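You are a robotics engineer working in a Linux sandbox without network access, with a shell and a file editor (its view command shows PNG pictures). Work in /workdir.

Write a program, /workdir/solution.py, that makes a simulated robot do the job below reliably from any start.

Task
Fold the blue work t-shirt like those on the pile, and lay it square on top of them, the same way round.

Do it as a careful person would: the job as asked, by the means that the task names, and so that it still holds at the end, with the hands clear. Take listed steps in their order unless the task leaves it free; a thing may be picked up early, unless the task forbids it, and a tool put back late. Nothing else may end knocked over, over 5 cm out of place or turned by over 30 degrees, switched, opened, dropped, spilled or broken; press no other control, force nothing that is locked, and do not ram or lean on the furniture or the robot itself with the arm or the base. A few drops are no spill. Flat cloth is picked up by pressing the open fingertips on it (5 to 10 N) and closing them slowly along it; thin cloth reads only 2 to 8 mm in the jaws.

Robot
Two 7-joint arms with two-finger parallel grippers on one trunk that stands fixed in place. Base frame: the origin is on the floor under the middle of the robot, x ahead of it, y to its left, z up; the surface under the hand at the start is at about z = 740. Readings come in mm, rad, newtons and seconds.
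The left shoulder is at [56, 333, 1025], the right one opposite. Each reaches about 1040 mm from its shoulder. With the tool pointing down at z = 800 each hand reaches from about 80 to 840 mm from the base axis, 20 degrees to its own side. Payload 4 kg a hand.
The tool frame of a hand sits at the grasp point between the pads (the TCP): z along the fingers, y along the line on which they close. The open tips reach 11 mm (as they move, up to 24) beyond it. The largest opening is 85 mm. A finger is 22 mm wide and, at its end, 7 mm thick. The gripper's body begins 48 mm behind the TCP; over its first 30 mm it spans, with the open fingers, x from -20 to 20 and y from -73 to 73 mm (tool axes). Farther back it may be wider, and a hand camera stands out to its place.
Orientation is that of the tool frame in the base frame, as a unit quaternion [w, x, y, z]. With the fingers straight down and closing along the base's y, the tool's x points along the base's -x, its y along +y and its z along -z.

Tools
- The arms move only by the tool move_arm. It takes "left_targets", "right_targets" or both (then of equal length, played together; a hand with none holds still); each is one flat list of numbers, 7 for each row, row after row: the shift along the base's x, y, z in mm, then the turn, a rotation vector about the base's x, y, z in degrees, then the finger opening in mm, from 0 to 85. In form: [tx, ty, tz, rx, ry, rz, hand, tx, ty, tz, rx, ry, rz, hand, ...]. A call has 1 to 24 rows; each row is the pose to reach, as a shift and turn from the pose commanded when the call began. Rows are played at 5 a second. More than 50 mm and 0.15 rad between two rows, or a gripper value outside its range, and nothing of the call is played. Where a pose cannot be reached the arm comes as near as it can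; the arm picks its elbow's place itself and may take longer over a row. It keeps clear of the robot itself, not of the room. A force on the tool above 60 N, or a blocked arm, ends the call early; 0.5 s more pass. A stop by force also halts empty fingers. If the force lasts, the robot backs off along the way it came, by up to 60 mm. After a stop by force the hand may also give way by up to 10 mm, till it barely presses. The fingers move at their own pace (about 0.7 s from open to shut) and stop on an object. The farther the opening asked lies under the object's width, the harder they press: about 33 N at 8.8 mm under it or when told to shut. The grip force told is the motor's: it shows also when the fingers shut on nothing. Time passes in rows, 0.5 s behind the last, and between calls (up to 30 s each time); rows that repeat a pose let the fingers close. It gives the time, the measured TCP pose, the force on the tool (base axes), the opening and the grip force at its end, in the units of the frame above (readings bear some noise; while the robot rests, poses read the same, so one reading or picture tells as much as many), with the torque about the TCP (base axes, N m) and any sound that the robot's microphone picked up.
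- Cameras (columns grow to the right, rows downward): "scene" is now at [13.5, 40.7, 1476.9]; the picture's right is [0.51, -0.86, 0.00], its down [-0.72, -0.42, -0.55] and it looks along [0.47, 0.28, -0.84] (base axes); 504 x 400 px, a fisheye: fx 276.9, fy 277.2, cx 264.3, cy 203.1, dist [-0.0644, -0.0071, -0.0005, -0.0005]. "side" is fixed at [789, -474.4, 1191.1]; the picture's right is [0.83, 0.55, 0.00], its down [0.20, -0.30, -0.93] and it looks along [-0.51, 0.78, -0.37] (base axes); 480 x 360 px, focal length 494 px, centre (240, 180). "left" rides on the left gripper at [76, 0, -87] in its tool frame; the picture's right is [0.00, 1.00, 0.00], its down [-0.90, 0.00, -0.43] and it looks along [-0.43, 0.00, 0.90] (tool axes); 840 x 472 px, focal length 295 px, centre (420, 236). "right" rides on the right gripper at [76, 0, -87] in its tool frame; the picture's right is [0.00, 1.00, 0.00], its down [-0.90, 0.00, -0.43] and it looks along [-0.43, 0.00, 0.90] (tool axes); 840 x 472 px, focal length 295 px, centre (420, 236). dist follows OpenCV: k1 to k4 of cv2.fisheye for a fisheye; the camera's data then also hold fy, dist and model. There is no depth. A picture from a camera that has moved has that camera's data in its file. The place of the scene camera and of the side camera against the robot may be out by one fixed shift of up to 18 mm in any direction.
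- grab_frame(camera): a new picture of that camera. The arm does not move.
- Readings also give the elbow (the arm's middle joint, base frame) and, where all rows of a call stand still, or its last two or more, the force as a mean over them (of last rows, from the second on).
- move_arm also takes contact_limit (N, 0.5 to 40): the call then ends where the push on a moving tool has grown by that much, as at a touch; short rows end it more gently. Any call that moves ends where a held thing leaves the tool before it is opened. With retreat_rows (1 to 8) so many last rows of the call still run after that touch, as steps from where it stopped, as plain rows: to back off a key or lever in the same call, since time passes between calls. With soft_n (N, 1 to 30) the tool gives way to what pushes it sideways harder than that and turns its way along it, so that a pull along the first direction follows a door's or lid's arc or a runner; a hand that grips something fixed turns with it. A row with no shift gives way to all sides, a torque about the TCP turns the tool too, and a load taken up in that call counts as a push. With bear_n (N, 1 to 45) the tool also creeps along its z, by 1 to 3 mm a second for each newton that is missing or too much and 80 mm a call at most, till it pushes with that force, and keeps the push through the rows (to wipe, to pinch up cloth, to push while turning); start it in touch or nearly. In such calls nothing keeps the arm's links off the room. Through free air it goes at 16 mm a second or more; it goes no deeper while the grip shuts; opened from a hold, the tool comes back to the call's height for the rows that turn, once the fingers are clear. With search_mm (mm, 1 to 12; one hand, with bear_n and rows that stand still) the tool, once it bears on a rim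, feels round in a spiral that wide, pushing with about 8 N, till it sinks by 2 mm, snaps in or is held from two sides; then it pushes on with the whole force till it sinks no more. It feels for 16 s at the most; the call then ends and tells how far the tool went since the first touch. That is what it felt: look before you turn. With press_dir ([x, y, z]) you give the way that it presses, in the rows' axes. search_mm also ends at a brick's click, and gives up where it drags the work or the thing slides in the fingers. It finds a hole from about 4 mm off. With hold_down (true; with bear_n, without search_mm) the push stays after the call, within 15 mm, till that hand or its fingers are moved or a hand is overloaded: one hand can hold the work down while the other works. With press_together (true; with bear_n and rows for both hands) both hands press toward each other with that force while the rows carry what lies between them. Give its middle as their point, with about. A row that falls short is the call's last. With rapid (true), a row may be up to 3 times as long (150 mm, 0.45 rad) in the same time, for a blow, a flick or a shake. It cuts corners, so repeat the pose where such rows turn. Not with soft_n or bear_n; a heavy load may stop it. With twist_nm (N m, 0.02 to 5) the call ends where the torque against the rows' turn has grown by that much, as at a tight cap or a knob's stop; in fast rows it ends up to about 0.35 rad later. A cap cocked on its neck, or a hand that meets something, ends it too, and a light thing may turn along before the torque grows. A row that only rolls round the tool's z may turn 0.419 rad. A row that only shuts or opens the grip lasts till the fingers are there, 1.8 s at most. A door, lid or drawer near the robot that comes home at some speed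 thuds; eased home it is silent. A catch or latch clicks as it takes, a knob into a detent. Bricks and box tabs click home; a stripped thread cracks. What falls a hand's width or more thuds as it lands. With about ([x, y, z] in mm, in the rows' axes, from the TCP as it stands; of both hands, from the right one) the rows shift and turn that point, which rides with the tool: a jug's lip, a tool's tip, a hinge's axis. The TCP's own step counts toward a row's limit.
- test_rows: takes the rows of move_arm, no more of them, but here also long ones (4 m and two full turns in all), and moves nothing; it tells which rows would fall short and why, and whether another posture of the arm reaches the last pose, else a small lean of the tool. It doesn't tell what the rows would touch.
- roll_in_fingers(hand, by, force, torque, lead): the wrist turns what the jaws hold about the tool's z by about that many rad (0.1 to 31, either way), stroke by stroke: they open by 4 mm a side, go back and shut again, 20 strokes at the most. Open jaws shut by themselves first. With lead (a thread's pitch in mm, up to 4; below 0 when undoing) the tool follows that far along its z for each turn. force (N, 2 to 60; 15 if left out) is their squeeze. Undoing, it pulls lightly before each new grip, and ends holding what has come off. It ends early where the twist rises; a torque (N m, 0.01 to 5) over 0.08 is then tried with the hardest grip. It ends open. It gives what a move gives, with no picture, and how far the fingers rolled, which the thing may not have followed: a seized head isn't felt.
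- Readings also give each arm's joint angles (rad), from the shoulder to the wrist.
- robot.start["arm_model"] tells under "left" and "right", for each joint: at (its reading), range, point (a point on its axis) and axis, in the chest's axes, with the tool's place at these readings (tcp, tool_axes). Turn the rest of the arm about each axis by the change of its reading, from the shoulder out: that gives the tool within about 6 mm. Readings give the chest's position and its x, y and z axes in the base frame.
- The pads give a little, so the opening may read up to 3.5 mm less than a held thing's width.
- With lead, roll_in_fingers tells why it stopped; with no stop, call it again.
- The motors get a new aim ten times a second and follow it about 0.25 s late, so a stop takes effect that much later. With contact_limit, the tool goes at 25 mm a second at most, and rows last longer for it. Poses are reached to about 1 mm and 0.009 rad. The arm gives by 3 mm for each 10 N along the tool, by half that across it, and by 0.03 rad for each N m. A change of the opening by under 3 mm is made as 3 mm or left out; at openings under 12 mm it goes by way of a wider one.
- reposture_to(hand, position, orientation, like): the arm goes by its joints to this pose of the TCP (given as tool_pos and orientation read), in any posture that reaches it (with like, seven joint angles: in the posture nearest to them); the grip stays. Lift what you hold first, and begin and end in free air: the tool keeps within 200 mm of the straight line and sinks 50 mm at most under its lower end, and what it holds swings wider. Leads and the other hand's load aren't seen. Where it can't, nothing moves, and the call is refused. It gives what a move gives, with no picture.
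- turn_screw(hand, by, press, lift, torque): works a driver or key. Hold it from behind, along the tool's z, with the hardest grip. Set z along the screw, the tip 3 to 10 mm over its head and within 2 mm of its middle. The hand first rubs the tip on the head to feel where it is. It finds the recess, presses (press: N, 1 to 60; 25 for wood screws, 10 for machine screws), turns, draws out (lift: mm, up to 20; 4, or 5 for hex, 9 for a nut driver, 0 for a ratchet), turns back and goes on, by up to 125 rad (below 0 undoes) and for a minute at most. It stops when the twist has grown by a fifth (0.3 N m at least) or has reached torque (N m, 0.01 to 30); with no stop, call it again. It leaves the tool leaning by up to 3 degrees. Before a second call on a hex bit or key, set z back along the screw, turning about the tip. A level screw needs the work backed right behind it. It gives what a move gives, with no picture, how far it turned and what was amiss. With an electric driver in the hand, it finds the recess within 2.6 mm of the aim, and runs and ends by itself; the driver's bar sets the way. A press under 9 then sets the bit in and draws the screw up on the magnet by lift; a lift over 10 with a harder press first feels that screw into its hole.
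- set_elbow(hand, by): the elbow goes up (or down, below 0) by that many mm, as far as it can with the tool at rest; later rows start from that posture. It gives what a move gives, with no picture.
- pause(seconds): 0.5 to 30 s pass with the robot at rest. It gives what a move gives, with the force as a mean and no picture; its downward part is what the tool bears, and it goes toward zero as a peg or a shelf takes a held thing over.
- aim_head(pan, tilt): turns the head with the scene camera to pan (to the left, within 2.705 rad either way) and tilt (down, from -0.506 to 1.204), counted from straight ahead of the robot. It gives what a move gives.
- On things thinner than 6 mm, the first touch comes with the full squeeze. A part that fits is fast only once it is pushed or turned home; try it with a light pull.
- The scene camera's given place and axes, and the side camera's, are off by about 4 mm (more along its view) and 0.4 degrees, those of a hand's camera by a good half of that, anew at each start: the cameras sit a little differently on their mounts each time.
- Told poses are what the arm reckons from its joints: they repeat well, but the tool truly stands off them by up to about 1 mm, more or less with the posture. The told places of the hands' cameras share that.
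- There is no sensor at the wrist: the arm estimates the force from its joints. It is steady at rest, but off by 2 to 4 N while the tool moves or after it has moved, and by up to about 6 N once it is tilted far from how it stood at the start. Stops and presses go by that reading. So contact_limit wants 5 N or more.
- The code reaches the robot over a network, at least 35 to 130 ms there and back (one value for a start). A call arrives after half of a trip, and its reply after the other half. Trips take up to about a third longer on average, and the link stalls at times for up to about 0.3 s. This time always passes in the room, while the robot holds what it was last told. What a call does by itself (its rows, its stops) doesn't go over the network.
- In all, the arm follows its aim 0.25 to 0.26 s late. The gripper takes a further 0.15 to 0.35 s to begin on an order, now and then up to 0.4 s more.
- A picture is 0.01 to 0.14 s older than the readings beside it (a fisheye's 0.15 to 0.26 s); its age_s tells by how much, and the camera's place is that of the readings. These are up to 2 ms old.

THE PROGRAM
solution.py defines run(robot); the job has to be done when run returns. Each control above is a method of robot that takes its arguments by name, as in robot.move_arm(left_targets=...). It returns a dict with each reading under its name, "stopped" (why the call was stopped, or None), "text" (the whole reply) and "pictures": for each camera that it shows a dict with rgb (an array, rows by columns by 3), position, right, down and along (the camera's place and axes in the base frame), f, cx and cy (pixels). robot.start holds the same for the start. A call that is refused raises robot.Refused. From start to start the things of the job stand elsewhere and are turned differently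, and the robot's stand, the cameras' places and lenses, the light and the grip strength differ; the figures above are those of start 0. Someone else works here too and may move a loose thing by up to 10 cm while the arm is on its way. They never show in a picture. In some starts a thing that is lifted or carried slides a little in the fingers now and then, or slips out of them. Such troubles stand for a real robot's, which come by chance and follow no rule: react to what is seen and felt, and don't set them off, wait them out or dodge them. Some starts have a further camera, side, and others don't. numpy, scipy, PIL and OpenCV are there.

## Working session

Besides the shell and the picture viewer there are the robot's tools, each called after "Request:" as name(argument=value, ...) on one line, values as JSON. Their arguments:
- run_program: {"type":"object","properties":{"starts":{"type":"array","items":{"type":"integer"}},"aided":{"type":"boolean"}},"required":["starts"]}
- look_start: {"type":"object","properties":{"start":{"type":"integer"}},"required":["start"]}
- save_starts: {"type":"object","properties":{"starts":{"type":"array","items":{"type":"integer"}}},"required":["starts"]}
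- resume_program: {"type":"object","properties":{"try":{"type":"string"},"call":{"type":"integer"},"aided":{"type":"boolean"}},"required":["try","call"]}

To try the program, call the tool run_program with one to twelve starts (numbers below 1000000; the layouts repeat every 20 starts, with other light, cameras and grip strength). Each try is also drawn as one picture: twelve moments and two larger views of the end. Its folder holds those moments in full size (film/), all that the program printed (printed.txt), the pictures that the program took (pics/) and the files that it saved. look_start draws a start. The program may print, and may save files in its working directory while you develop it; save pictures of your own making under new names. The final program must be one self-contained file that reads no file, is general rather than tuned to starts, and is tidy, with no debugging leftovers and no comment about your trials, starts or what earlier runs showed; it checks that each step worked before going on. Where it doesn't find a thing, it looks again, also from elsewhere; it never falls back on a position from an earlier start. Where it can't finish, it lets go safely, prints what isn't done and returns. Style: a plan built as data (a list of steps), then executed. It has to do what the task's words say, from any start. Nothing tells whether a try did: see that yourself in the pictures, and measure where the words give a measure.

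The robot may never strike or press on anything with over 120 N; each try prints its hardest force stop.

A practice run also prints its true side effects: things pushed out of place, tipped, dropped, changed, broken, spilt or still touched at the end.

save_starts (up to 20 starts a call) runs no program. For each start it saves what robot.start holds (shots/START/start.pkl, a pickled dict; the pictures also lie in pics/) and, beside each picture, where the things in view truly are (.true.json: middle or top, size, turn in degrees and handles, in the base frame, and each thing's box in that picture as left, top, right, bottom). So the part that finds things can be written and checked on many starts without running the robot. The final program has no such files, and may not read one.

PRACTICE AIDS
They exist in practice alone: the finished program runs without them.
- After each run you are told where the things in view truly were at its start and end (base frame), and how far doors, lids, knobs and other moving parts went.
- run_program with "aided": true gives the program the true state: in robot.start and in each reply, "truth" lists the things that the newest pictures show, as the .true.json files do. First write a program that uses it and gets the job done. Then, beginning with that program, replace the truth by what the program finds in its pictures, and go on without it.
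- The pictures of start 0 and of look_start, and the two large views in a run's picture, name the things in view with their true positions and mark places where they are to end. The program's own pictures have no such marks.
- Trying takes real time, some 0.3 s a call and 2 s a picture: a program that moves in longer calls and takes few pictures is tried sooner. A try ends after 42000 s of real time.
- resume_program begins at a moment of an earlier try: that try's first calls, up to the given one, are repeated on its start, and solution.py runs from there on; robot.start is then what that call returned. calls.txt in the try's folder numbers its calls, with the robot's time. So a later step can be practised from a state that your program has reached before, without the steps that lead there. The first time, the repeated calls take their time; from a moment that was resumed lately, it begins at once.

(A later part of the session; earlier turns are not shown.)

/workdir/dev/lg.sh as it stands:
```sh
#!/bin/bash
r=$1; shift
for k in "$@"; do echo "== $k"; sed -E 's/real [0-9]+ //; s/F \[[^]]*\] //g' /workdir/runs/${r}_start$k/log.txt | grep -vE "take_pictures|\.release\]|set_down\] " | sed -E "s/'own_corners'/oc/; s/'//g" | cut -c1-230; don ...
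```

```bash
cd /workdir && bash dev/lg.sh 028 100 101 102 104 115 119 | grep -vE "truth|survey|feel_height|^step|variant" | cut -c1-170
```

```text
== 100
30 [open_by_sleeves.pinch] t 61.5  | l [519, 168, 744] lean 0 w 3.9 g 32.8 | r [461, -30, 744] lean 1 w 3.7 g 32.7
31 [run.open_by_sleeves] t 66.0  | l [319, 472, 1331] lean 26 w 3.9 g 32.6 | r [318, -102, 1290] lean 18 w 3.7 g 32.5
32 [run.open_by_sleeves] t 70.2  | l [690, 340, 770] lean 0 w 3.9 g 32.9 | r [754, -136, 820] lean 5 w 3.2 g 32.6
44 [lay_face_down.take_edges] t 97.3  | l [447, 316, 743] lean 4 w 3.2 g 11.2 | r [502, -108, 744] lean 4 w 3.2 g 33.3
45 [lay_face_down.take_edges] t 98.4  | l [447, 316, 749] lean 4 w 3.2 g 10.9
46 [lay_face_down.carry] t 104.0  | l [970, 204, 1417] lean 92 w 2.8 g 10.7 | r [939, -183, 1415] lean 86 w 3.2 g 32.8
48 [lay_face_down.carry] t 106.2  | l [970, 204, 1417] lean 92 w 2.8 g 10.6 | r [939, -184, 1417] lean 86 w 3.2 g 32.5
50 [lay_face_down.carry] t 111.7  | l [366, 252, 758] lean 0 w 2.8 g 10.2 | r [336, -136, 756] lean 1 w 3.2 g 32.8
62 [fold_in.pinch] t 137.1  | l [844, 243, 747] lean 15 w 6.4 g 4.7 | r [798, -222, 747] lean 7 w 6.9 g 5.3
63 [fold_in.pinch] t 138.3  | l [844, 244, 749] lean 15 w 6.0 g 4.4 | r [797, -224, 748] lean 7 w 6.4 g 3.4
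64 [fold_in.fold_over] t 141.1  | l [835, 53, 760] lean 22 w 4.4 g 33.0
67 [fold_in.fold_over] t 148.1  | r [823, 14, 757] lean 25 w 6.4 g 3.8
79 [fold_in.pinch] t 173.7  | l [394, 236, 744] lean 0 w 6.0 g 6.8 | r [382, -144, 744] lean 0 w 4.4 g 32.5
80 [fold_in.pinch] t 174.9  | l [394, 237, 749] lean 0 w 6.0 g 6.3
81 [fold_in.fold_over] t 177.2  | l [358, 94, 762] lean 0 w 6.0 g 6.3
84 [fold_in.fold_over] t 182.7  | r [356, 5, 762] lean 1 w 3.9 g 32.1
96 [fold_in_half.take_edges] t 208.5  | l [351, 142, 745] lean 5 w 3.7 g 32.5 | r [333, -28, 746] lean 5 w 4.4 g 33.1
97 [fold_in_half.carry] t 209.9  | l [250, 151, 757] lean 6 w 3.7 g 32.7 | r [232, -21, 755] lean 1 w 4.4 g 33.1
98 [fold_in_half.fold_over] t 215.5  | l [811, 104, 772] lean 15 w 3.7 g 33.0 | r [792, -67, 770] lean 14 w 4.4 g 32.6
110 [turn_round.slide] t 238.4  | l [641, 176, 749] lean 0 w 40.7 g 0.3 | r [461, -38, 751] lean 0 w 40.5 g 1.4
111 [turn_round.slide] t 239.6  | l [641, 174, 837] lean 0 w 40.5 g 0.1 | r [459, -37, 839] lean 0 w 40.0 g 0.0
121 [turn_round.slide] t 256.8  | l [601, 150, 750] lean 0 w 40.7 g 0.6 | r [392, -32, 748] lean 0 w 40.5 g 1.2
122 [turn_round.slide] t 257.9  | l [600, 148, 837] lean 0 w 40.5 g 0.1 | r [391, -32, 835] lean 0 w 40.0 g 0.0
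137 [lay_on_pile.take_edges] t 283.0  | l [634, 155, 751] lean 11 w 5.3 g 33.1 | r [637, -18, 752] lean 11 w 8.5 g 33.3
138 [lay_on_pile.carry] t 288.5  | l [668, -253, 1139] lean 46 w 5.3 g 32.7 | r [672, -434, 1132] lean 13 w 7.6 g 30.7
139 [lay_on_pile.carry] t 289.7  | l [669, -253, 1138] lean 46 w 5.3 g 32.4 | r [672, -433, 1132] lean 13 w 7.6 g 31.4
141 [lay_on_pile.carry] t 293.5  | l [318, -261, 795] lean 2 w 6.0 g 32.9 | r [326, -441, 793] lean 2 w 8.7 g 32.9
done
== 101
30 [open_by_sleeves.pinch] t 56.6  | l [519, -185, 745] lean 0 w 4.2 g 23.4 | r [532, -394, 745] lean 0 w 3.4 g 24.6
31 [run.open_by_sleeves] t 60.9  | l [319, 76, 1326] lean 24 w 4.2 g 23.1 | r [317, -496, 1286] lean 18 w 3.4 g 24.9
32 [run.open_by_sleeves] t 65.3  | l [689, -57, 766] lean 8 w 4.2 g 23.0 | r [752, -532, 816] lean 6 w 3.4 g 24.6
45 [lay_face_down.take_edges] t 95.5  | l [450, -80, 744] lean 4 w 2.7 g 12.5 | r [503, -510, 744] lean 4 w 3.4 g 9.2
46 [lay_face_down.take_edges] t 96.7  | r [502, -511, 747] lean 4 w 3.4 g 8.6
47 [lay_face_down.carry] t 102.2  | l [873, -135, 1411] lean 98 w 2.7 g 11.8 | r [873, -524, 1411] lean 75 w 3.4 g 8.4
49 [lay_face_down.carry] t 103.2  | l [873, -135, 1411] lean 98 w 2.7 g 11.6 | r [873, -523, 1411] lean 75 w 3.4 g 8.7
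51 [lay_face_down.carry] t 108.7  | l [292, -135, 778] lean 4 w 2.3 g 11.1 | r [292, -523, 778] lean 0 w 3.0 g 8.6
52 [lay_face_down.carry] t 109.5  | l [268, -134, 753] lean 6 w 2.3 g 11.2 | r [268, -523, 751] lean 2 w 3.0 g 8.4
64 [fold_in.pinch] t 134.9  | l [716, -81, 750] lean 13 w 8.0 g 5.0 | r [711, -578, 746] lean 0 w 5.7 g 26.2
65 [fold_in.pinch] t 136.6  | l [714, -78, 753] lean 12 w 4.9 g 32.9
66 [fold_in.fold_over] t 139.6  | l [723, -325, 761] lean 45 w 4.9 g 31.6
69 [fold_in.fold_over] t 148.1  | r [718, -341, 756] lean 0 w 5.7 g 26.3
80 [slide_up.slide] t 166.6  | r [876, -326, 738] lean 21 w 86.3 g 2.3
81 [slide_up.slide] t 167.6 stopped in row 2 (right hand): the held thing left the tool; the commanded pose  | r [875, -325, 822] lean 22 w 84.7 g 0.1
trouble: an arm did not get through (stopped in row 2 (right hand): the held thing left the tool; the commanded pose is now the measured one)
82 [run.let_go] t 170.0  | l [389, 610, 1094] lean 1 w 40.7 g 0.1 | r [875, -325, 822] lean 22 w 40.3 g 0.0
83 [run.let_go] t 172.0  | l [389, 609, 1094] lean 1 w 40.7 g 0.0 | r [698, -324, 962] lean 0 w 40.3 g 0.1
93 [fold_in.pinch] t 188.5  | l [378, -136, 744] lean 0 w 3.4 g 27.9 | r [399, -541, 744] lean 0 w 4.2 g 26.7
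94 [fold_in.fold_over] t 190.7  | l [356, -306, 758] lean 1 w 3.0 g 26.4
97 [fold_in.fold_over] t 197.9  | r [360, -373, 758] lean 0 w 4.2 g 27.1
109 [fold_in_half.take_edges] t 220.9  | l [340, -256, 746] lean 5 w 3.4 g 23.3 | r [354, -427, 745] lean 6 w 4.6 g 35.2
110 [fold_in_half.carry] t 222.2  | l [244, -257, 751] lean 15 w 3.0 g 23.0 | r [248, -428, 751] lean 15 w 4.2 g 34.8
111 [fold_in_half.fold_over] t 227.7  | l [807, -237, 768] lean 46 w 3.0 g 22.5 | r [811, -409, 768] lean 10 w 4.2 g 34.6
125 [turn_round.slide] t 254.1  | l [639, -80, 754] lean 3 w 40.3 g 0.7 | r [458, -292, 750] lean 0 w 39.5 g 0.5
126 [turn_round.slide] t 255.2  | l [638, -81, 841] lean 4 w 40.3 g 0.1 | r [458, -291, 837] lean 0 w 39.5 g 0.1
136 [turn_round.slide] t 274.1  | l [599, -105, 750] lean 0 w 40.3 g 0.8 | r [390, -286, 748] lean 0 w 39.9 g 1.3
137 [turn_round.slide] t 275.0  | l [598, -105, 837] lean 1 w 40.3 g 0.0 | r [388, -286, 836] lean 0 w 39.5 g 0.0
146 [bring_pile_near.push_pile] t 292.4  | r [481, -913, 793] lean 3 w 83.2 g 0.1
147 [push_pile.touch_down] t 295.6 TOUCH | r [481, -913, 740] lean 3 w 83.2 g 0.0
148 [bring_pile_near.push_pile] t 299.4  | r [481, -701, 738] lean 15 w 83.2 g 0.9
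149 [bring_pile_near.push_pile] t 300.9  | r [481, -711, 849] lean 0 w 83.2 g 0.0
164 [lay_on_pile.take_edges] t 326.1  | l [637, -105, 754] lean 20 w 8.0 g 31.6 | r [649, -272, 754] lean 11 w 7.6 g 32.1
165 [lay_on_pile.carry] t 331.5  | l [659, -452, 1132] lean 73 w 6.5 g 25.2 | r [671, -626, 1136] lean 23 w 6.1 g 25.7
167 [lay_on_pile.carry] t 332.5  | l [659, -452, 1133] lean 73 w 6.5 g 24.8 | r [671, -626, 1137] lean 23 w 6.1 g 25.9
169 [lay_on_pile.carry] t 336.6  | l [314, -477, 798] lean 27 w 6.5 g 26.0 | r [320, -652, 794] lean 2 w 6.8 g 28.0
177 [put_pile_back.push_pile] t 356.4  | r [472, -394, 810] lean 15 w 84.7 g 0.0
178 [push_pile.touch_down] t 360.1  | r [472, -393, 732] lean 15 w 85.1 g 0.8
179 [put_pile_back.push_pile] t 363.9  | r [474, -592, 732] lean 15 w 85.1 g 1.9
180 [put_pile_back.push_pile] t 366.1  | r [474, -583, 842] lean 0 w 84.7 g 0.0
done
== 102
30 [open_by_sleeves.pinch] t 63.3  | l [438, -5, 745] lean 1 w 6.4 g 5.0 | r [471, -210, 744] lean 0 w 3.2 g 29.7
31 [open_by_sleeves.pinch] t 64.5  | l [437, -3, 748] lean 0 w 6.0 g 3.5
32 [run.open_by_sleeves] t 68.8  | l [265, 309, 1327] lean 30 w 6.0 g 3.2 | r [264, -265, 1287] lean 22 w 3.2 g 30.3
33 [run.open_by_sleeves] t 73.4  | l [635, 177, 765] lean 0 w 4.3 g 29.2 | r [700, -300, 817] lean 0 w 3.2 g 29.4
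45 [lay_face_down.take_edges] t 95.9  | l [377, 157, 744] lean 4 w 3.2 g 29.6 | r [422, -273, 744] lean 4 w 2.8 g 21.7
46 [lay_face_down.carry] t 101.4  | l [909, 61, 1412] lean 85 w 3.2 g 29.5 | r [891, -328, 1413] lean 75 w 2.8 g 21.4
48 [lay_face_down.carry] t 102.6  | l [909, 61, 1412] lean 85 w 3.2 g 29.5 | r [891, -328, 1413] lean 75 w 2.8 g 21.4
50 [lay_face_down.carry] t 108.1  | l [304, 89, 752] lean 1 w 3.2 g 29.0 | r [287, -300, 753] lean 11 w 2.8 g 21.0
62 [fold_in.pinch] t 132.7  | l [777, 96, 748] lean 8 w 7.6 g 8.5 | r [754, -380, 746] lean 1 w 6.4 g 4.0
63 [fold_in.pinch] t 135.1  | l [776, 98, 750] lean 8 w 6.4 g 5.5 | r [752, -382, 748] lean 0 w 3.2 g 29.7
64 [fold_in.fold_over] t 137.3  | l [784, -57, 757] lean 22 w 6.4 g 5.1
67 [fold_in.fold_over] t 144.7  | r [764, -92, 754] lean 8 w 3.2 g 30.2
79 [fold_in.pinch] t 168.6  | l [370, 110, 744] lean 0 w 6.4 g 3.1 | r [324, -300, 744] lean 2 w 6.0 g 3.6
80 [fold_in.pinch] t 170.2  | l [369, 111, 750] lean 0 w 2.4 g 29.8 | r [323, -301, 751] lean 3 w 3.2 g 29.5
81 [fold_in.fold_over] t 172.8  | l [343, 14, 758] lean 0 w 2.4 g 29.8
84 [fold_in.fold_over] t 179.8  | r [338, -45, 759] lean 1 w 3.2 g 29.4
96 [fold_in_half.take_edges] t 200.2  | l [305, 29, 747] lean 5 w 7.1 g 19.4 | r [301, -143, 745] lean 5 w 4.8 g 18.7
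97 [fold_in_half.carry] t 201.3  | l [247, 36, 752] lean 1 w 7.1 g 18.4 | r [229, -135, 752] lean 6 w 4.3 g 18.0
98 [fold_in_half.fold_over] t 206.9  | l [807, -26, 769] lean 23 w 7.1 g 18.6 | r [790, -197, 768] lean 8 w 4.3 g 17.7
110 [turn_round.slide] t 229.8  | l [587, 10, 751] lean 0 w 40.5 g 0.8 | r [406, -202, 749] lean 0 w 40.5 g 0.9
111 [turn_round.slide] t 230.9  | l [586, 10, 839] lean 0 w 40.0 g 0.0 | r [405, -201, 836] lean 0 w 40.0 g 0.1
121 [turn_round.slide] t 248.9  | l [546, -14, 750] lean 0 w 40.5 g 0.6 | r [337, -197, 753] lean 0 w 40.0 g 1.6
122 [turn_round.slide] t 250.6  | l [546, -15, 838] lean 0 w 40.0 g 0.1 | r [335, -195, 841] lean 1 w 39.6 g 0.0
137 [lay_on_pile.take_edges] t 276.1  | l [591, -16, 751] lean 11 w 7.6 g 27.6 | r [587, -203, 753] lean 11 w 8.8 g 21.0
138 [lay_on_pile.carry] t 281.5  | l [620, -408, 1149] lean 61 w 6.9 g 25.3 | r [626, -599, 1138] lean 15 w 7.6 g 17.1
140 [lay_on_pile.carry] t 282.5  | l [620, -408, 1149] lean 61 w 6.9 g 24.4 | r [626, -599, 1138] lean 15 w 7.6 g 17.3
142 [lay_on_pile.carry] t 285.5  | l [350, -413, 880] lean 21 w 6.9 g 25.3 | r [353, -604, 864] lean 0 w 7.6 g 17.6 left hand out of reach, approached as far as the arm c
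trouble: an arm did not get through (130 mm short)
143 [run.let_go] t 286.5  | l [351, -414, 797] lean 19 w 6.9 g 24.2 | r [353, -605, 795] lean 0 w 7.6 g 17.4
144 [run.let_go] t 288.8  | l [350, -414, 799] lean 18 w 39.6 g 0.0 | r [352, -605, 797] lean 0 w 39.6 g 0.0
145 [run.let_go] t 289.9  | l [350, -413, 861] lean 20 w 39.6 g 0.0 | r [353, -604, 861] lean 0 w 39.6 g 0.0
trouble: the shirt is not to be seen
160 [run.let_go] t 317.6  | l [389, 606, 1100] lean 0 w 39.6 g 0.1 | r [475, 70, 1236] lean 28 w 40.0 g 0.1
161 [run.let_go] t 318.9  | l [389, 606, 1100] lean 0 w 39.6 g 0.1 | r [475, 70, 1237] lean 20 w 40.0 g 0.0
trouble: the shirt is not to be seen
174 [run.let_go] t 333.0  | l [389, 606, 1100] lean 0 w 39.6 g 0.1 | r [475, 70, 1236] lean 28 w 40.0 g 0.1
175 [run.let_go] t 334.2  | l [389, 606, 1100] lean 0 w 39.6 g 0.1 | r [475, 70, 1237] lean 20 w 40.0 g 0.0
not done: lay the shirt on the pile; check how it lies; put the pile back in its place
== 104
30 [open_by_sleeves.pinch] t 65.8  | l [338, 67, 745] lean 0 w 6.5 g 4.6 | r [363, -136, 745] lean 1 w 5.2 g 2.5
31 [open_by_sleeves.pinch] t 67.6  | l [338, 69, 750] lean 0 w 4.0 g 28.0 | r [362, -138, 751] lean 0 w 3.5 g 28.6
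32 [run.open_by_sleeves] t 72.0  | l [222, 378, 1328] lean 34 w 4.0 g 27.9 J [-0.1, -0.6, -0.0, 1.4, 0.1, 1.8, 0.1] | r [222, -196, 1289] lean 23 w 3.5 g 27.8
33 [run.open_by_sleeves] t 76.4  | l [592, 245, 767] lean 0 w 4.0 g 28.5 | r [657, -230, 819] lean 0 w 3.5 g 28.3
45 [lay_face_down.take_edges] t 101.6  | l [356, 222, 744] lean 4 w 4.0 g 8.9 | r [432, -208, 744] lean 4 w 4.0 g 8.8
46 [lay_face_down.take_edges] t 102.8  | l [355, 223, 748] lean 4 w 3.5 g 7.2 | r [431, -209, 749] lean 4 w 3.2 g 6.6
47 [lay_face_down.carry] t 108.3  | l [869, 110, 1412] lean 76 w 3.2 g 7.0 | r [843, -279, 1413] lean 69 w 2.8 g 5.9
49 [lay_face_down.carry] t 109.7  | l [869, 110, 1412] lean 76 w 3.2 g 6.3 | r [843, -279, 1412] lean 69 w 2.8 g 6.1
51 [lay_face_down.carry] t 115.2  | l [265, 151, 752] lean 4 w 3.2 g 6.6 | r [239, -237, 753] lean 16 w 2.8 g 6.0
63 [fold_in.pinch] t 140.2  | l [736, 152, 746] lean 1 w 7.5 g 5.0 | r [684, -335, 749] lean 0 w 6.5 g 4.3
64 [fold_in.pinch] t 141.9  | l [734, 153, 748] lean 0 w 6.8 g 3.0 | r [683, -335, 752] lean 0 w 4.0 g 28.2
65 [fold_in.fold_over] t 145.7  | l [718, -73, 755] lean 13 w 4.8 g 27.5
68 [fold_in.fold_over] t 152.2  | r [718, -90, 757] lean 1 w 4.0 g 27.3
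80 [fold_in.pinch] t 177.0  | l [366, 153, 744] lean 0 w 3.2 g 28.0 | r [326, -242, 745] lean 0 w 6.5 g 3.9
81 [fold_in.pinch] t 178.7  | r [325, -243, 750] lean 0 w 4.0 g 28.1
82 [fold_in.fold_over] t 180.9  | l [317, -10, 758] lean 0 w 3.2 g 28.1
85 [fold_in.fold_over] t 187.9  | r [313, -79, 759] lean 0 w 4.0 g 27.2
97 [fold_in_half.take_edges] t 211.2  | l [275, 49, 745] lean 5 w 5.2 g 27.8 | r [245, -118, 746] lean 5 w 5.5 g 19.4
98 [fold_in_half.carry] t 212.2  | l [249, 54, 752] lean 0 w 4.5 g 28.0 | r [230, -116, 754] lean 4 w 5.2 g 19.3
99 [fold_in_half.fold_over] t 218.4  | l [798, -8, 767] lean 20 w 4.5 g 27.8 | r [780, -179, 769] lean 7 w 5.2 g 18.2
111 [turn_round.slide] t 241.5  | l [543, 72, 749] lean 0 w 40.0 g 0.9 | r [362, -140, 752] lean 0 w 40.0 g 0.4
112 [turn_round.slide] t 243.3  | l [541, 72, 835] lean 0 w 39.5 g 0.0 | r [363, -139, 841] lean 0 w 39.5 g 0.1
122 [turn_round.slide] t 261.4  | l [502, 48, 757] lean 1 w 40.0 g 0.5 | r [294, -134, 749] lean 1 w 40.8 g 0.9
123 [turn_round.slide] t 263.1  | l [501, 47, 845] lean 0 w 39.5 g 0.1 | r [293, -133, 838] lean 0 w 40.5 g 0.0
138 [lay_on_pile.take_edges] t 288.1  | l [537, 46, 755] lean 11 w 7.2 g 15.9 | r [547, -112, 750] lean 11 w 7.5 g 20.4
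139 [lay_on_pile.carry] t 293.6  | l [565, -361, 1127] lean 46 w 5.2 g 28.0 | r [572, -525, 1131] lean 3 w 7.2 g 19.5
140 [lay_on_pile.carry] t 294.8  | l [566, -360, 1127] lean 46 w 5.2 g 27.3 | r [573, -524, 1131] lean 3 w 7.2 g 19.2
142 [lay_on_pile.carry] t 298.7  | l [227, -374, 795] lean 18 w 4.5 g 28.0 | r [228, -538, 793] lean 2 w 8.0 g 21.3
done
== 115
31 [open_by_sleeves.pinch] t 63.1  | l [553, -395, 749] lean 33 w 4.1 g 26.6 | r [506, -595, 745] lean 0 w 3.7 g 29.8
32 [run.open_by_sleeves] t 68.0  | l [367, -75, 1323] lean 27 w 4.1 g 26.3 | r [365, -648, 1287] lean 19 w 3.7 g 29.7
33 [run.open_by_sleeves] t 72.3  | l [736, -207, 762] lean 30 w 4.1 g 26.0 | r [800, -684, 817] lean 23 w 3.7 g 30.1
46 [lay_face_down.take_edges] t 101.9  | l [474, -240, 743] lean 4 w 3.0 g 10.0 | r [551, -654, 744] lean 4 w 3.7 g 32.5
47 [lay_face_down.take_edges] t 103.0  | l [473, -238, 747] lean 4 w 3.0 g 9.3
48 [lay_face_down.carry] t 108.5  | l [841, -223, 1412] lean 111 w 3.0 g 9.6 | r [840, -611, 1411] lean 75 w 3.7 g 33.1
50 [lay_face_down.carry] t 109.3  | l [841, -223, 1411] lean 111 w 3.0 g 10.0 | r [840, -611, 1411] lean 75 w 3.7 g 33.1
51 [lay_face_down.carry] t 115.5  | l [311, -222, 830] lean 4 w 3.0 g 9.2 | r [311, -612, 830] lean 1 w 3.7 g 32.7
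52 [lay_face_down.carry] t 116.6  | l [237, -222, 751] lean 16 w 3.0 g 9.0 | r [236, -611, 751] lean 1 w 3.7 g 32.5
64 [fold_in.pinch] t 143.4  | l [689, -153, 748] lean 16 w 3.7 g 30.1 | r [723, -664, 748] lean 9 w 8.1 g 5.7
65 [fold_in.pinch] t 144.6  | r [723, -665, 750] lean 8 w 7.8 g 3.1
66 [fold_in.fold_over] t 147.6  | l [710, -408, 759] lean 62 w 3.7 g 30.4
69 [fold_in.fold_over] t 154.6  | r [720, -420, 757] lean 0 w 4.8 g 31.5
80 [slide_up.slide] t 172.9  | r [925, -401, 739] lean 30 w 84.7 g 2.8
81 [slide_up.slide] t 174.0  | r [925, -400, 824] lean 31 w 83.2 g 0.2
91 [fold_in.pinch] t 196.0  | l [426, -204, 744] lean 0 w 5.2 g 4.4 | r [402, -605, 745] lean 0 w 3.7 g 32.5
92 [fold_in.pinch] t 197.7  | l [425, -202, 747] lean 0 w 3.3 g 32.4
93 [fold_in.fold_over] t 200.0  | l [394, -357, 755] lean 12 w 3.3 g 32.6
96 [fold_in.fold_over] t 206.3  | r [372, -438, 758] lean 0 w 3.3 g 32.7
109 [fold_in_half.take_edges] t 236.5  | l [381, -307, 745] lean 5 w 5.2 g 21.7 | r [379, -481, 747] lean 6 w 8.1 g 11.7
110 [fold_in_half.take_edges] t 237.7  | r [378, -479, 752] lean 6 w 7.8 g 9.7
111 [fold_in_half.carry] t 239.2  | l [251, -309, 751] lean 13 w 4.8 g 20.6 | r [252, -478, 752] lean 9 w 7.0 g 9.9
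112 [fold_in_half.fold_over] t 245.6  | l [807, -320, 786] lean 64 w 4.4 g 20.4 | r [808, -489, 786] lean 12 w 7.8 g 9.2
113 [fold_in_half.fold_over] t 246.8  | l [823, -322, 771] lean 75 w 4.4 g 20.4 | r [824, -489, 769] lean 15 w 7.8 g 10.0
127 [turn_round.slide] t 273.9  | l [688, -230, 752] lean 25 w 40.3 g 0.1 | r [509, -442, 752] lean 0 w 39.6 g 1.1
128 [turn_round.slide] t 274.8  | l [687, -230, 838] lean 27 w 40.3 g 0.1 | r [506, -440, 838] lean 0 w 39.2 g 0.1
138 [turn_round.slide] t 296.1  | l [647, -166, 751] lean 13 w 40.7 g 1.3 | r [438, -346, 748] lean 0 w 40.0 g 0.7
139 [turn_round.slide] t 297.1  | l [646, -165, 837] lean 14 w 40.3 g 0.2 | r [436, -345, 835] lean 0 w 39.2 g 0.0
148 [bring_pile_near.push_pile] t 313.9  | r [523, -1062, 799] lean 35 w 83.2 g 0.1
149 [push_pile.touch_down] t 316.2 TOUCH | r [523, -1062, 766] lean 35 w 83.2 g 0.0
trouble: the fingers did not get down beside the pile
150 [run.let_go] t 318.3  | l [389, 608, 1097] lean 0 w 40.3 g 0.1 | r [523, -1061, 767] lean 35 w 40.3 g 0.3
151 [run.let_go] t 319.6  | l [389, 607, 1097] lean 0 w 40.3 g 0.0 | r [523, -1061, 862] lean 32 w 40.3 g 0.1
160 [bring_pile_near.push_pile] t 336.4  | r [524, -1062, 801] lean 37 w 85.1 g 0.0
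161 [push_pile.touch_down] t 338.9 TOUCH | r [524, -1062, 764] lean 37 w 85.1 g 0.1
trouble: the fingers did not get down beside the pile
162 [run.let_go] t 341.0  | l [389, 608, 1097] lean 0 w 40.3 g 0.0 | r [525, -1062, 765] lean 37 w 40.3 g 0.0
163 [run.let_go] t 342.5  | l [389, 607, 1097] lean 0 w 40.3 g 0.1 | r [525, -1061, 862] lean 32 w 40.3 g 0.1
172 [bring_pile_near.push_pile] t 357.9  | r [525, -1056, 801] lean 35 w 85.1 g 0.0
173 [push_pile.touch_down] t 360.2 TOUCH | r [525, -1057, 769] lean 35 w 85.1 g 0.0
trouble: the fingers did not get down beside the pile
174 [run.let_go] t 361.6  | l [388, 608, 1097] lean 0 w 40.3 g 0.0 | r [525, -1057, 770] lean 35 w 39.6 g 0.0
175 [run.let_go] t 362.7  | l [388, 608, 1097] lean 0 w 40.3 g 0.0 | r [526, -1055, 862] lean 32 w 39.6 g 0.0
not done: bring the pile within reach; lay the shirt on the pile; check how it lies; put the pile back in its place
== 119
30 [open_by_sleeves.pinch] t 61.8  | l [422, -286, 744] lean 1 w 5.9 g 3.5 | r [355, -482, 744] lean 0 w 3.1 g 28.7
31 [open_by_sleeves.pinch] t 63.5  | l [421, -282, 745] lean 0 w 3.9 g 31.8
32 [run.open_by_sleeves] t 67.8  | l [219, 20, 1322] lean 23 w 3.9 g 32.0 | r [220, -555, 1288] lean 19 w 3.1 g 28.3
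33 [run.open_by_sleeves] t 72.2  | l [590, -112, 760] lean 1 w 3.9 g 32.0 | r [656, -589, 818] lean 0 w 3.1 g 28.6
46 [lay_face_down.take_edges] t 99.6  | l [341, -142, 744] lean 4 w 8.1 g 3.6 | r [398, -570, 744] lean 4 w 3.6 g 10.2
47 [lay_face_down.take_edges] t 102.0  | l [340, -138, 747] lean 3 w 2.8 g 23.5 | r [397, -570, 749] lean 4 w 3.6 g 9.1
48 [lay_face_down.carry] t 107.8  | l [844, -229, 1411] lean 111 w 2.5 g 22.8 | r [826, -617, 1414] lean 73 w 3.6 g 9.0
50 [lay_face_down.carry] t 109.2  | l [844, -228, 1410] lean 111 w 2.5 g 21.8 | r [826, -617, 1413] lean 73 w 3.6 g 9.2
52 [lay_face_down.carry] t 114.8  | l [297, -202, 811] lean 6 w 2.5 g 22.2 | r [279, -591, 813] lean 0 w 3.1 g 8.2
53 [lay_face_down.carry] t 115.7  | l [247, -200, 758] lean 14 w 2.5 g 22.8 | r [229, -589, 761] lean 0 w 3.1 g 8.8
65 [fold_in.pinch] t 143.3  | l [638, -156, 746] lean 10 w 5.9 g 4.3 | r [689, -672, 746] lean 2 w 6.4 g 5.0
66 [fold_in.pinch] t 145.0  | l [637, -153, 747] lean 9 w 5.6 g 4.1 | r [687, -672, 748] lean 2 w 3.6 g 31.7
67 [fold_in.fold_over] t 148.0  | l [637, -415, 756] lean 47 w 5.6 g 3.9
70 [fold_in.fold_over] t 154.4  | r [703, -419, 755] lean 0 w 3.6 g 31.6
83 [fold_in.pinch] t 184.3  | l [306, -192, 744] lean 0 w 5.6 g 5.6 | r [249, -570, 744] lean 0 w 6.7 g 6.3
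84 [fold_in.pinch] t 186.2  | l [306, -188, 746] lean 1 w 4.8 g 3.6 | r [248, -570, 750] lean 0 w 5.9 g 3.5
85 [fold_in.fold_over] t 188.5  | l [257, -328, 755] lean 12 w 3.1 g 32.3
88 [fold_in.fold_over] t 194.8  | r [238, -419, 758] lean 16 w 5.9 g 3.2
100 [fold_in_half.take_edges] t 222.4  | l [248, -295, 745] lean 6 w 6.4 g 14.5 | r [232, -478, 747] lean 18 w 4.8 g 31.2
101 [fold_in_half.carry] t 223.8  | l [240, -294, 750] lean 15 w 5.9 g 14.0 | r [229, -478, 753] lean 13 w 4.5 g 31.0
102 [fold_in_half.fold_over] t 229.3  | l [773, -333, 766] lean 58 w 5.3 g 31.8 | r [764, -516, 769] lean 5 w 4.5 g 31.7
116 [turn_round.slide] t 257.0  | l [543, -152, 749] lean 1 w 40.9 g 0.3 | r [360, -362, 749] lean 0 w 39.5 g 0.8
117 [turn_round.slide] t 258.8  | l [540, -149, 833] lean 1 w 40.0 g 0.0 | r [362, -361, 837] lean 0 w 39.2 g 0.1
127 [turn_round.slide] t 277.9  | l [501, -175, 750] lean 1 w 40.9 g 1.2 | r [294, -357, 752] lean 10 w 40.9 g 1.4
128 [turn_round.slide] t 280.0  | l [500, -175, 834] lean 0 w 40.0 g 0.0 | r [291, -357, 839] lean 5 w 40.0 g 0.0
137 [bring_pile_near.push_pile] t 296.1  | r [380, -964, 794] lean 1 w 85.1 g 0.0
138 [push_pile.touch_down] t 299.2 TOUCH | r [381, -963, 740] lean 1 w 85.1 g 0.2
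139 [bring_pile_near.push_pile] t 303.0  | r [380, -777, 746] lean 15 w 86.5 g 1.8
140 [bring_pile_near.push_pile] t 304.3  | r [379, -782, 849] lean 0 w 85.1 g 0.0
155 [lay_on_pile.take_edges] t 327.5  | l [537, -181, 752] lean 14 w 7.6 g 29.2 | r [545, -351, 749] lean 11 w 8.1 g 30.7
156 [lay_on_pile.carry] t 332.9  | l [560, -533, 1125] lean 77 w 6.7 g 24.9 | r [568, -709, 1131] lean 15 w 6.7 g 26.9
158 [lay_on_pile.carry] t 333.9  | l [560, -533, 1127] lean 77 w 6.7 g 25.0 | r [568, -709, 1132] lean 15 w 6.7 g 27.6
160 [lay_on_pile.carry] t 337.8  | l [221, -550, 796] lean 40 w 6.7 g 25.6 | r [220, -726, 791] lean 1 w 6.7 g 27.7
168 [put_pile_back.push_pile] t 355.1  | r [373, -474, 813] lean 15 w 83.7 g 0.1
169 [push_pile.touch_down] t 358.8  | r [372, -474, 734] lean 15 w 83.7 g 0.0
170 [put_pile_back.push_pile] t 362.3  | r [375, -643, 735] lean 15 w 83.7 g 0.6
171 [put_pile_back.push_pile] t 363.7  | r [375, -632, 845] lean 0 w 83.7 g 0.1
done
```

```bash
cd /workdir && PAD=1 python3 dev/looks.py 028 9 220 100:5 102:5:14 104:5; cp v/m.png v/m1.png; PAD=1 python3 dev/looks.py 028 7 280 101:5 119:5 115:5:12; cp v/m.png v/m2.png; cat dev/ends.py; python3 dev/ends.py 028 390 100 101 104 119; cp v/m.png v/m3.png; grep -E "^142" runs/028_start102/log.txt
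```

```text
# usage: ends.py RUN width start...  : the end on the pile (T frame) with the outline of the pile as first seen (green) and its true box (yellow)
exec(open('/workdir/dev/looks.py').read().split("if __name__")[0])
run,w=sys.argv[1],int(sys.argv[2]); ims=[];lab=[]
def pile_mask(P,z,c):
    v=TopView(P,z); m=[m for m in blobs(v.cloth,30000) if m[cell_of(c)]]
    return v,(m[0] if m else None)
for a in sys.argv[3:]:
    r,k=(a.split('_') if '_' in a else (run,a)); k=int(k); dx,dy=OFF[k%20]; L=looks(r,k); T=Frame((481+dx,-352+dy),1)
    v0,m0=pile_mask(L[1][1],769,T.origin); name,P=L[-1]; v,m=pile_mask(P,790,T.origin)
    c=Canvas(v.rgb,220+dx,740+dx,-572+dy,-132+dy,0.66,0.7); c.mask(m0)
    c.line(T.at(np.array([-186,-186,186,186]),np.array([-143,143,143,-143])),(0,255,255),True)
    ims.append(c.im); lab.append(f'{a}:{name}')
    for tag,mm in (('pile',m0),('end',m)):
        if mm is None: continue
        s=Shape(mm); b=s.box(T); u,vv=T.local(s.points).T; U,V=b.frame.local(s.points).T
        print(a,tag,f'box {b.length:.0f}x{b.width:.0f} at',np.round(T.local(b.frame.origin)),f'turn {b.frame.angle-1:.1f} | extent u {u.min():.0f} {u.max():.0f} v {vv.min():.0f} {vv.max():.0f} | own {np.ptp(U):.0f}x{np.ptp(V):.0f} fill {len(u)*4/np.ptp(U)/np.ptp(V):.2f}')
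mont(ims,'/workdir/v/m.png',min(len(ims),3),w,lab)
100 pile box 360x276 at [-0.  5.] turn 0.0 | extent u -182 178 v -133 145 | own 360x278 fill 0.94
100 end box 366x264 at [-5.  5.] turn -0.4 | extent u -189 178 v -129 141 | own 368x268 fill 0.93
101 pile box 360x277 at [-0.  1.] turn 0.0 | extent u -179 178 v -139 143 | own 358x281 fill 0.94
101 end box 375x268 at [ 3. 13.] turn 1.9 | extent u -186 190 v -125 156 | own 376x280 fill 0.89
104 pile box 359x276 at [2. 2.] turn 1.1 | extent u -181 180 v -136 142 | own 362x284 fill 0.91
104 end box 364x264 at [8. 2.] turn -0.4 | extent u -177 190 v -131 136 | own 368x267 fill 0.92
119 pile box 358x278 at [-1.  0.] turn -1.0 | extent u -183 176 v -140 141 | own 358x280 fill 0.95
119 end box 360x267 at [-6. 12.] turn -0.6 | extent u -187 172 v -124 147 | own 358x270 fill 0.93
142 [lay_on_pile.carry] real 6416 t 285.5  | l [350, -413, 880] lean 21 F [0.7, 0.7, -0.7] w 6.9 g 25.3 | r [353, -604, 864] lean 0 F [1.5, 1.0, 0.8] w 7.6 g 17.6 left hand out of reach, approached as far as the arm can: row 12 (row 12: the arm would meet the other arm; short by 15.0 mm and 0.017 rad)
```

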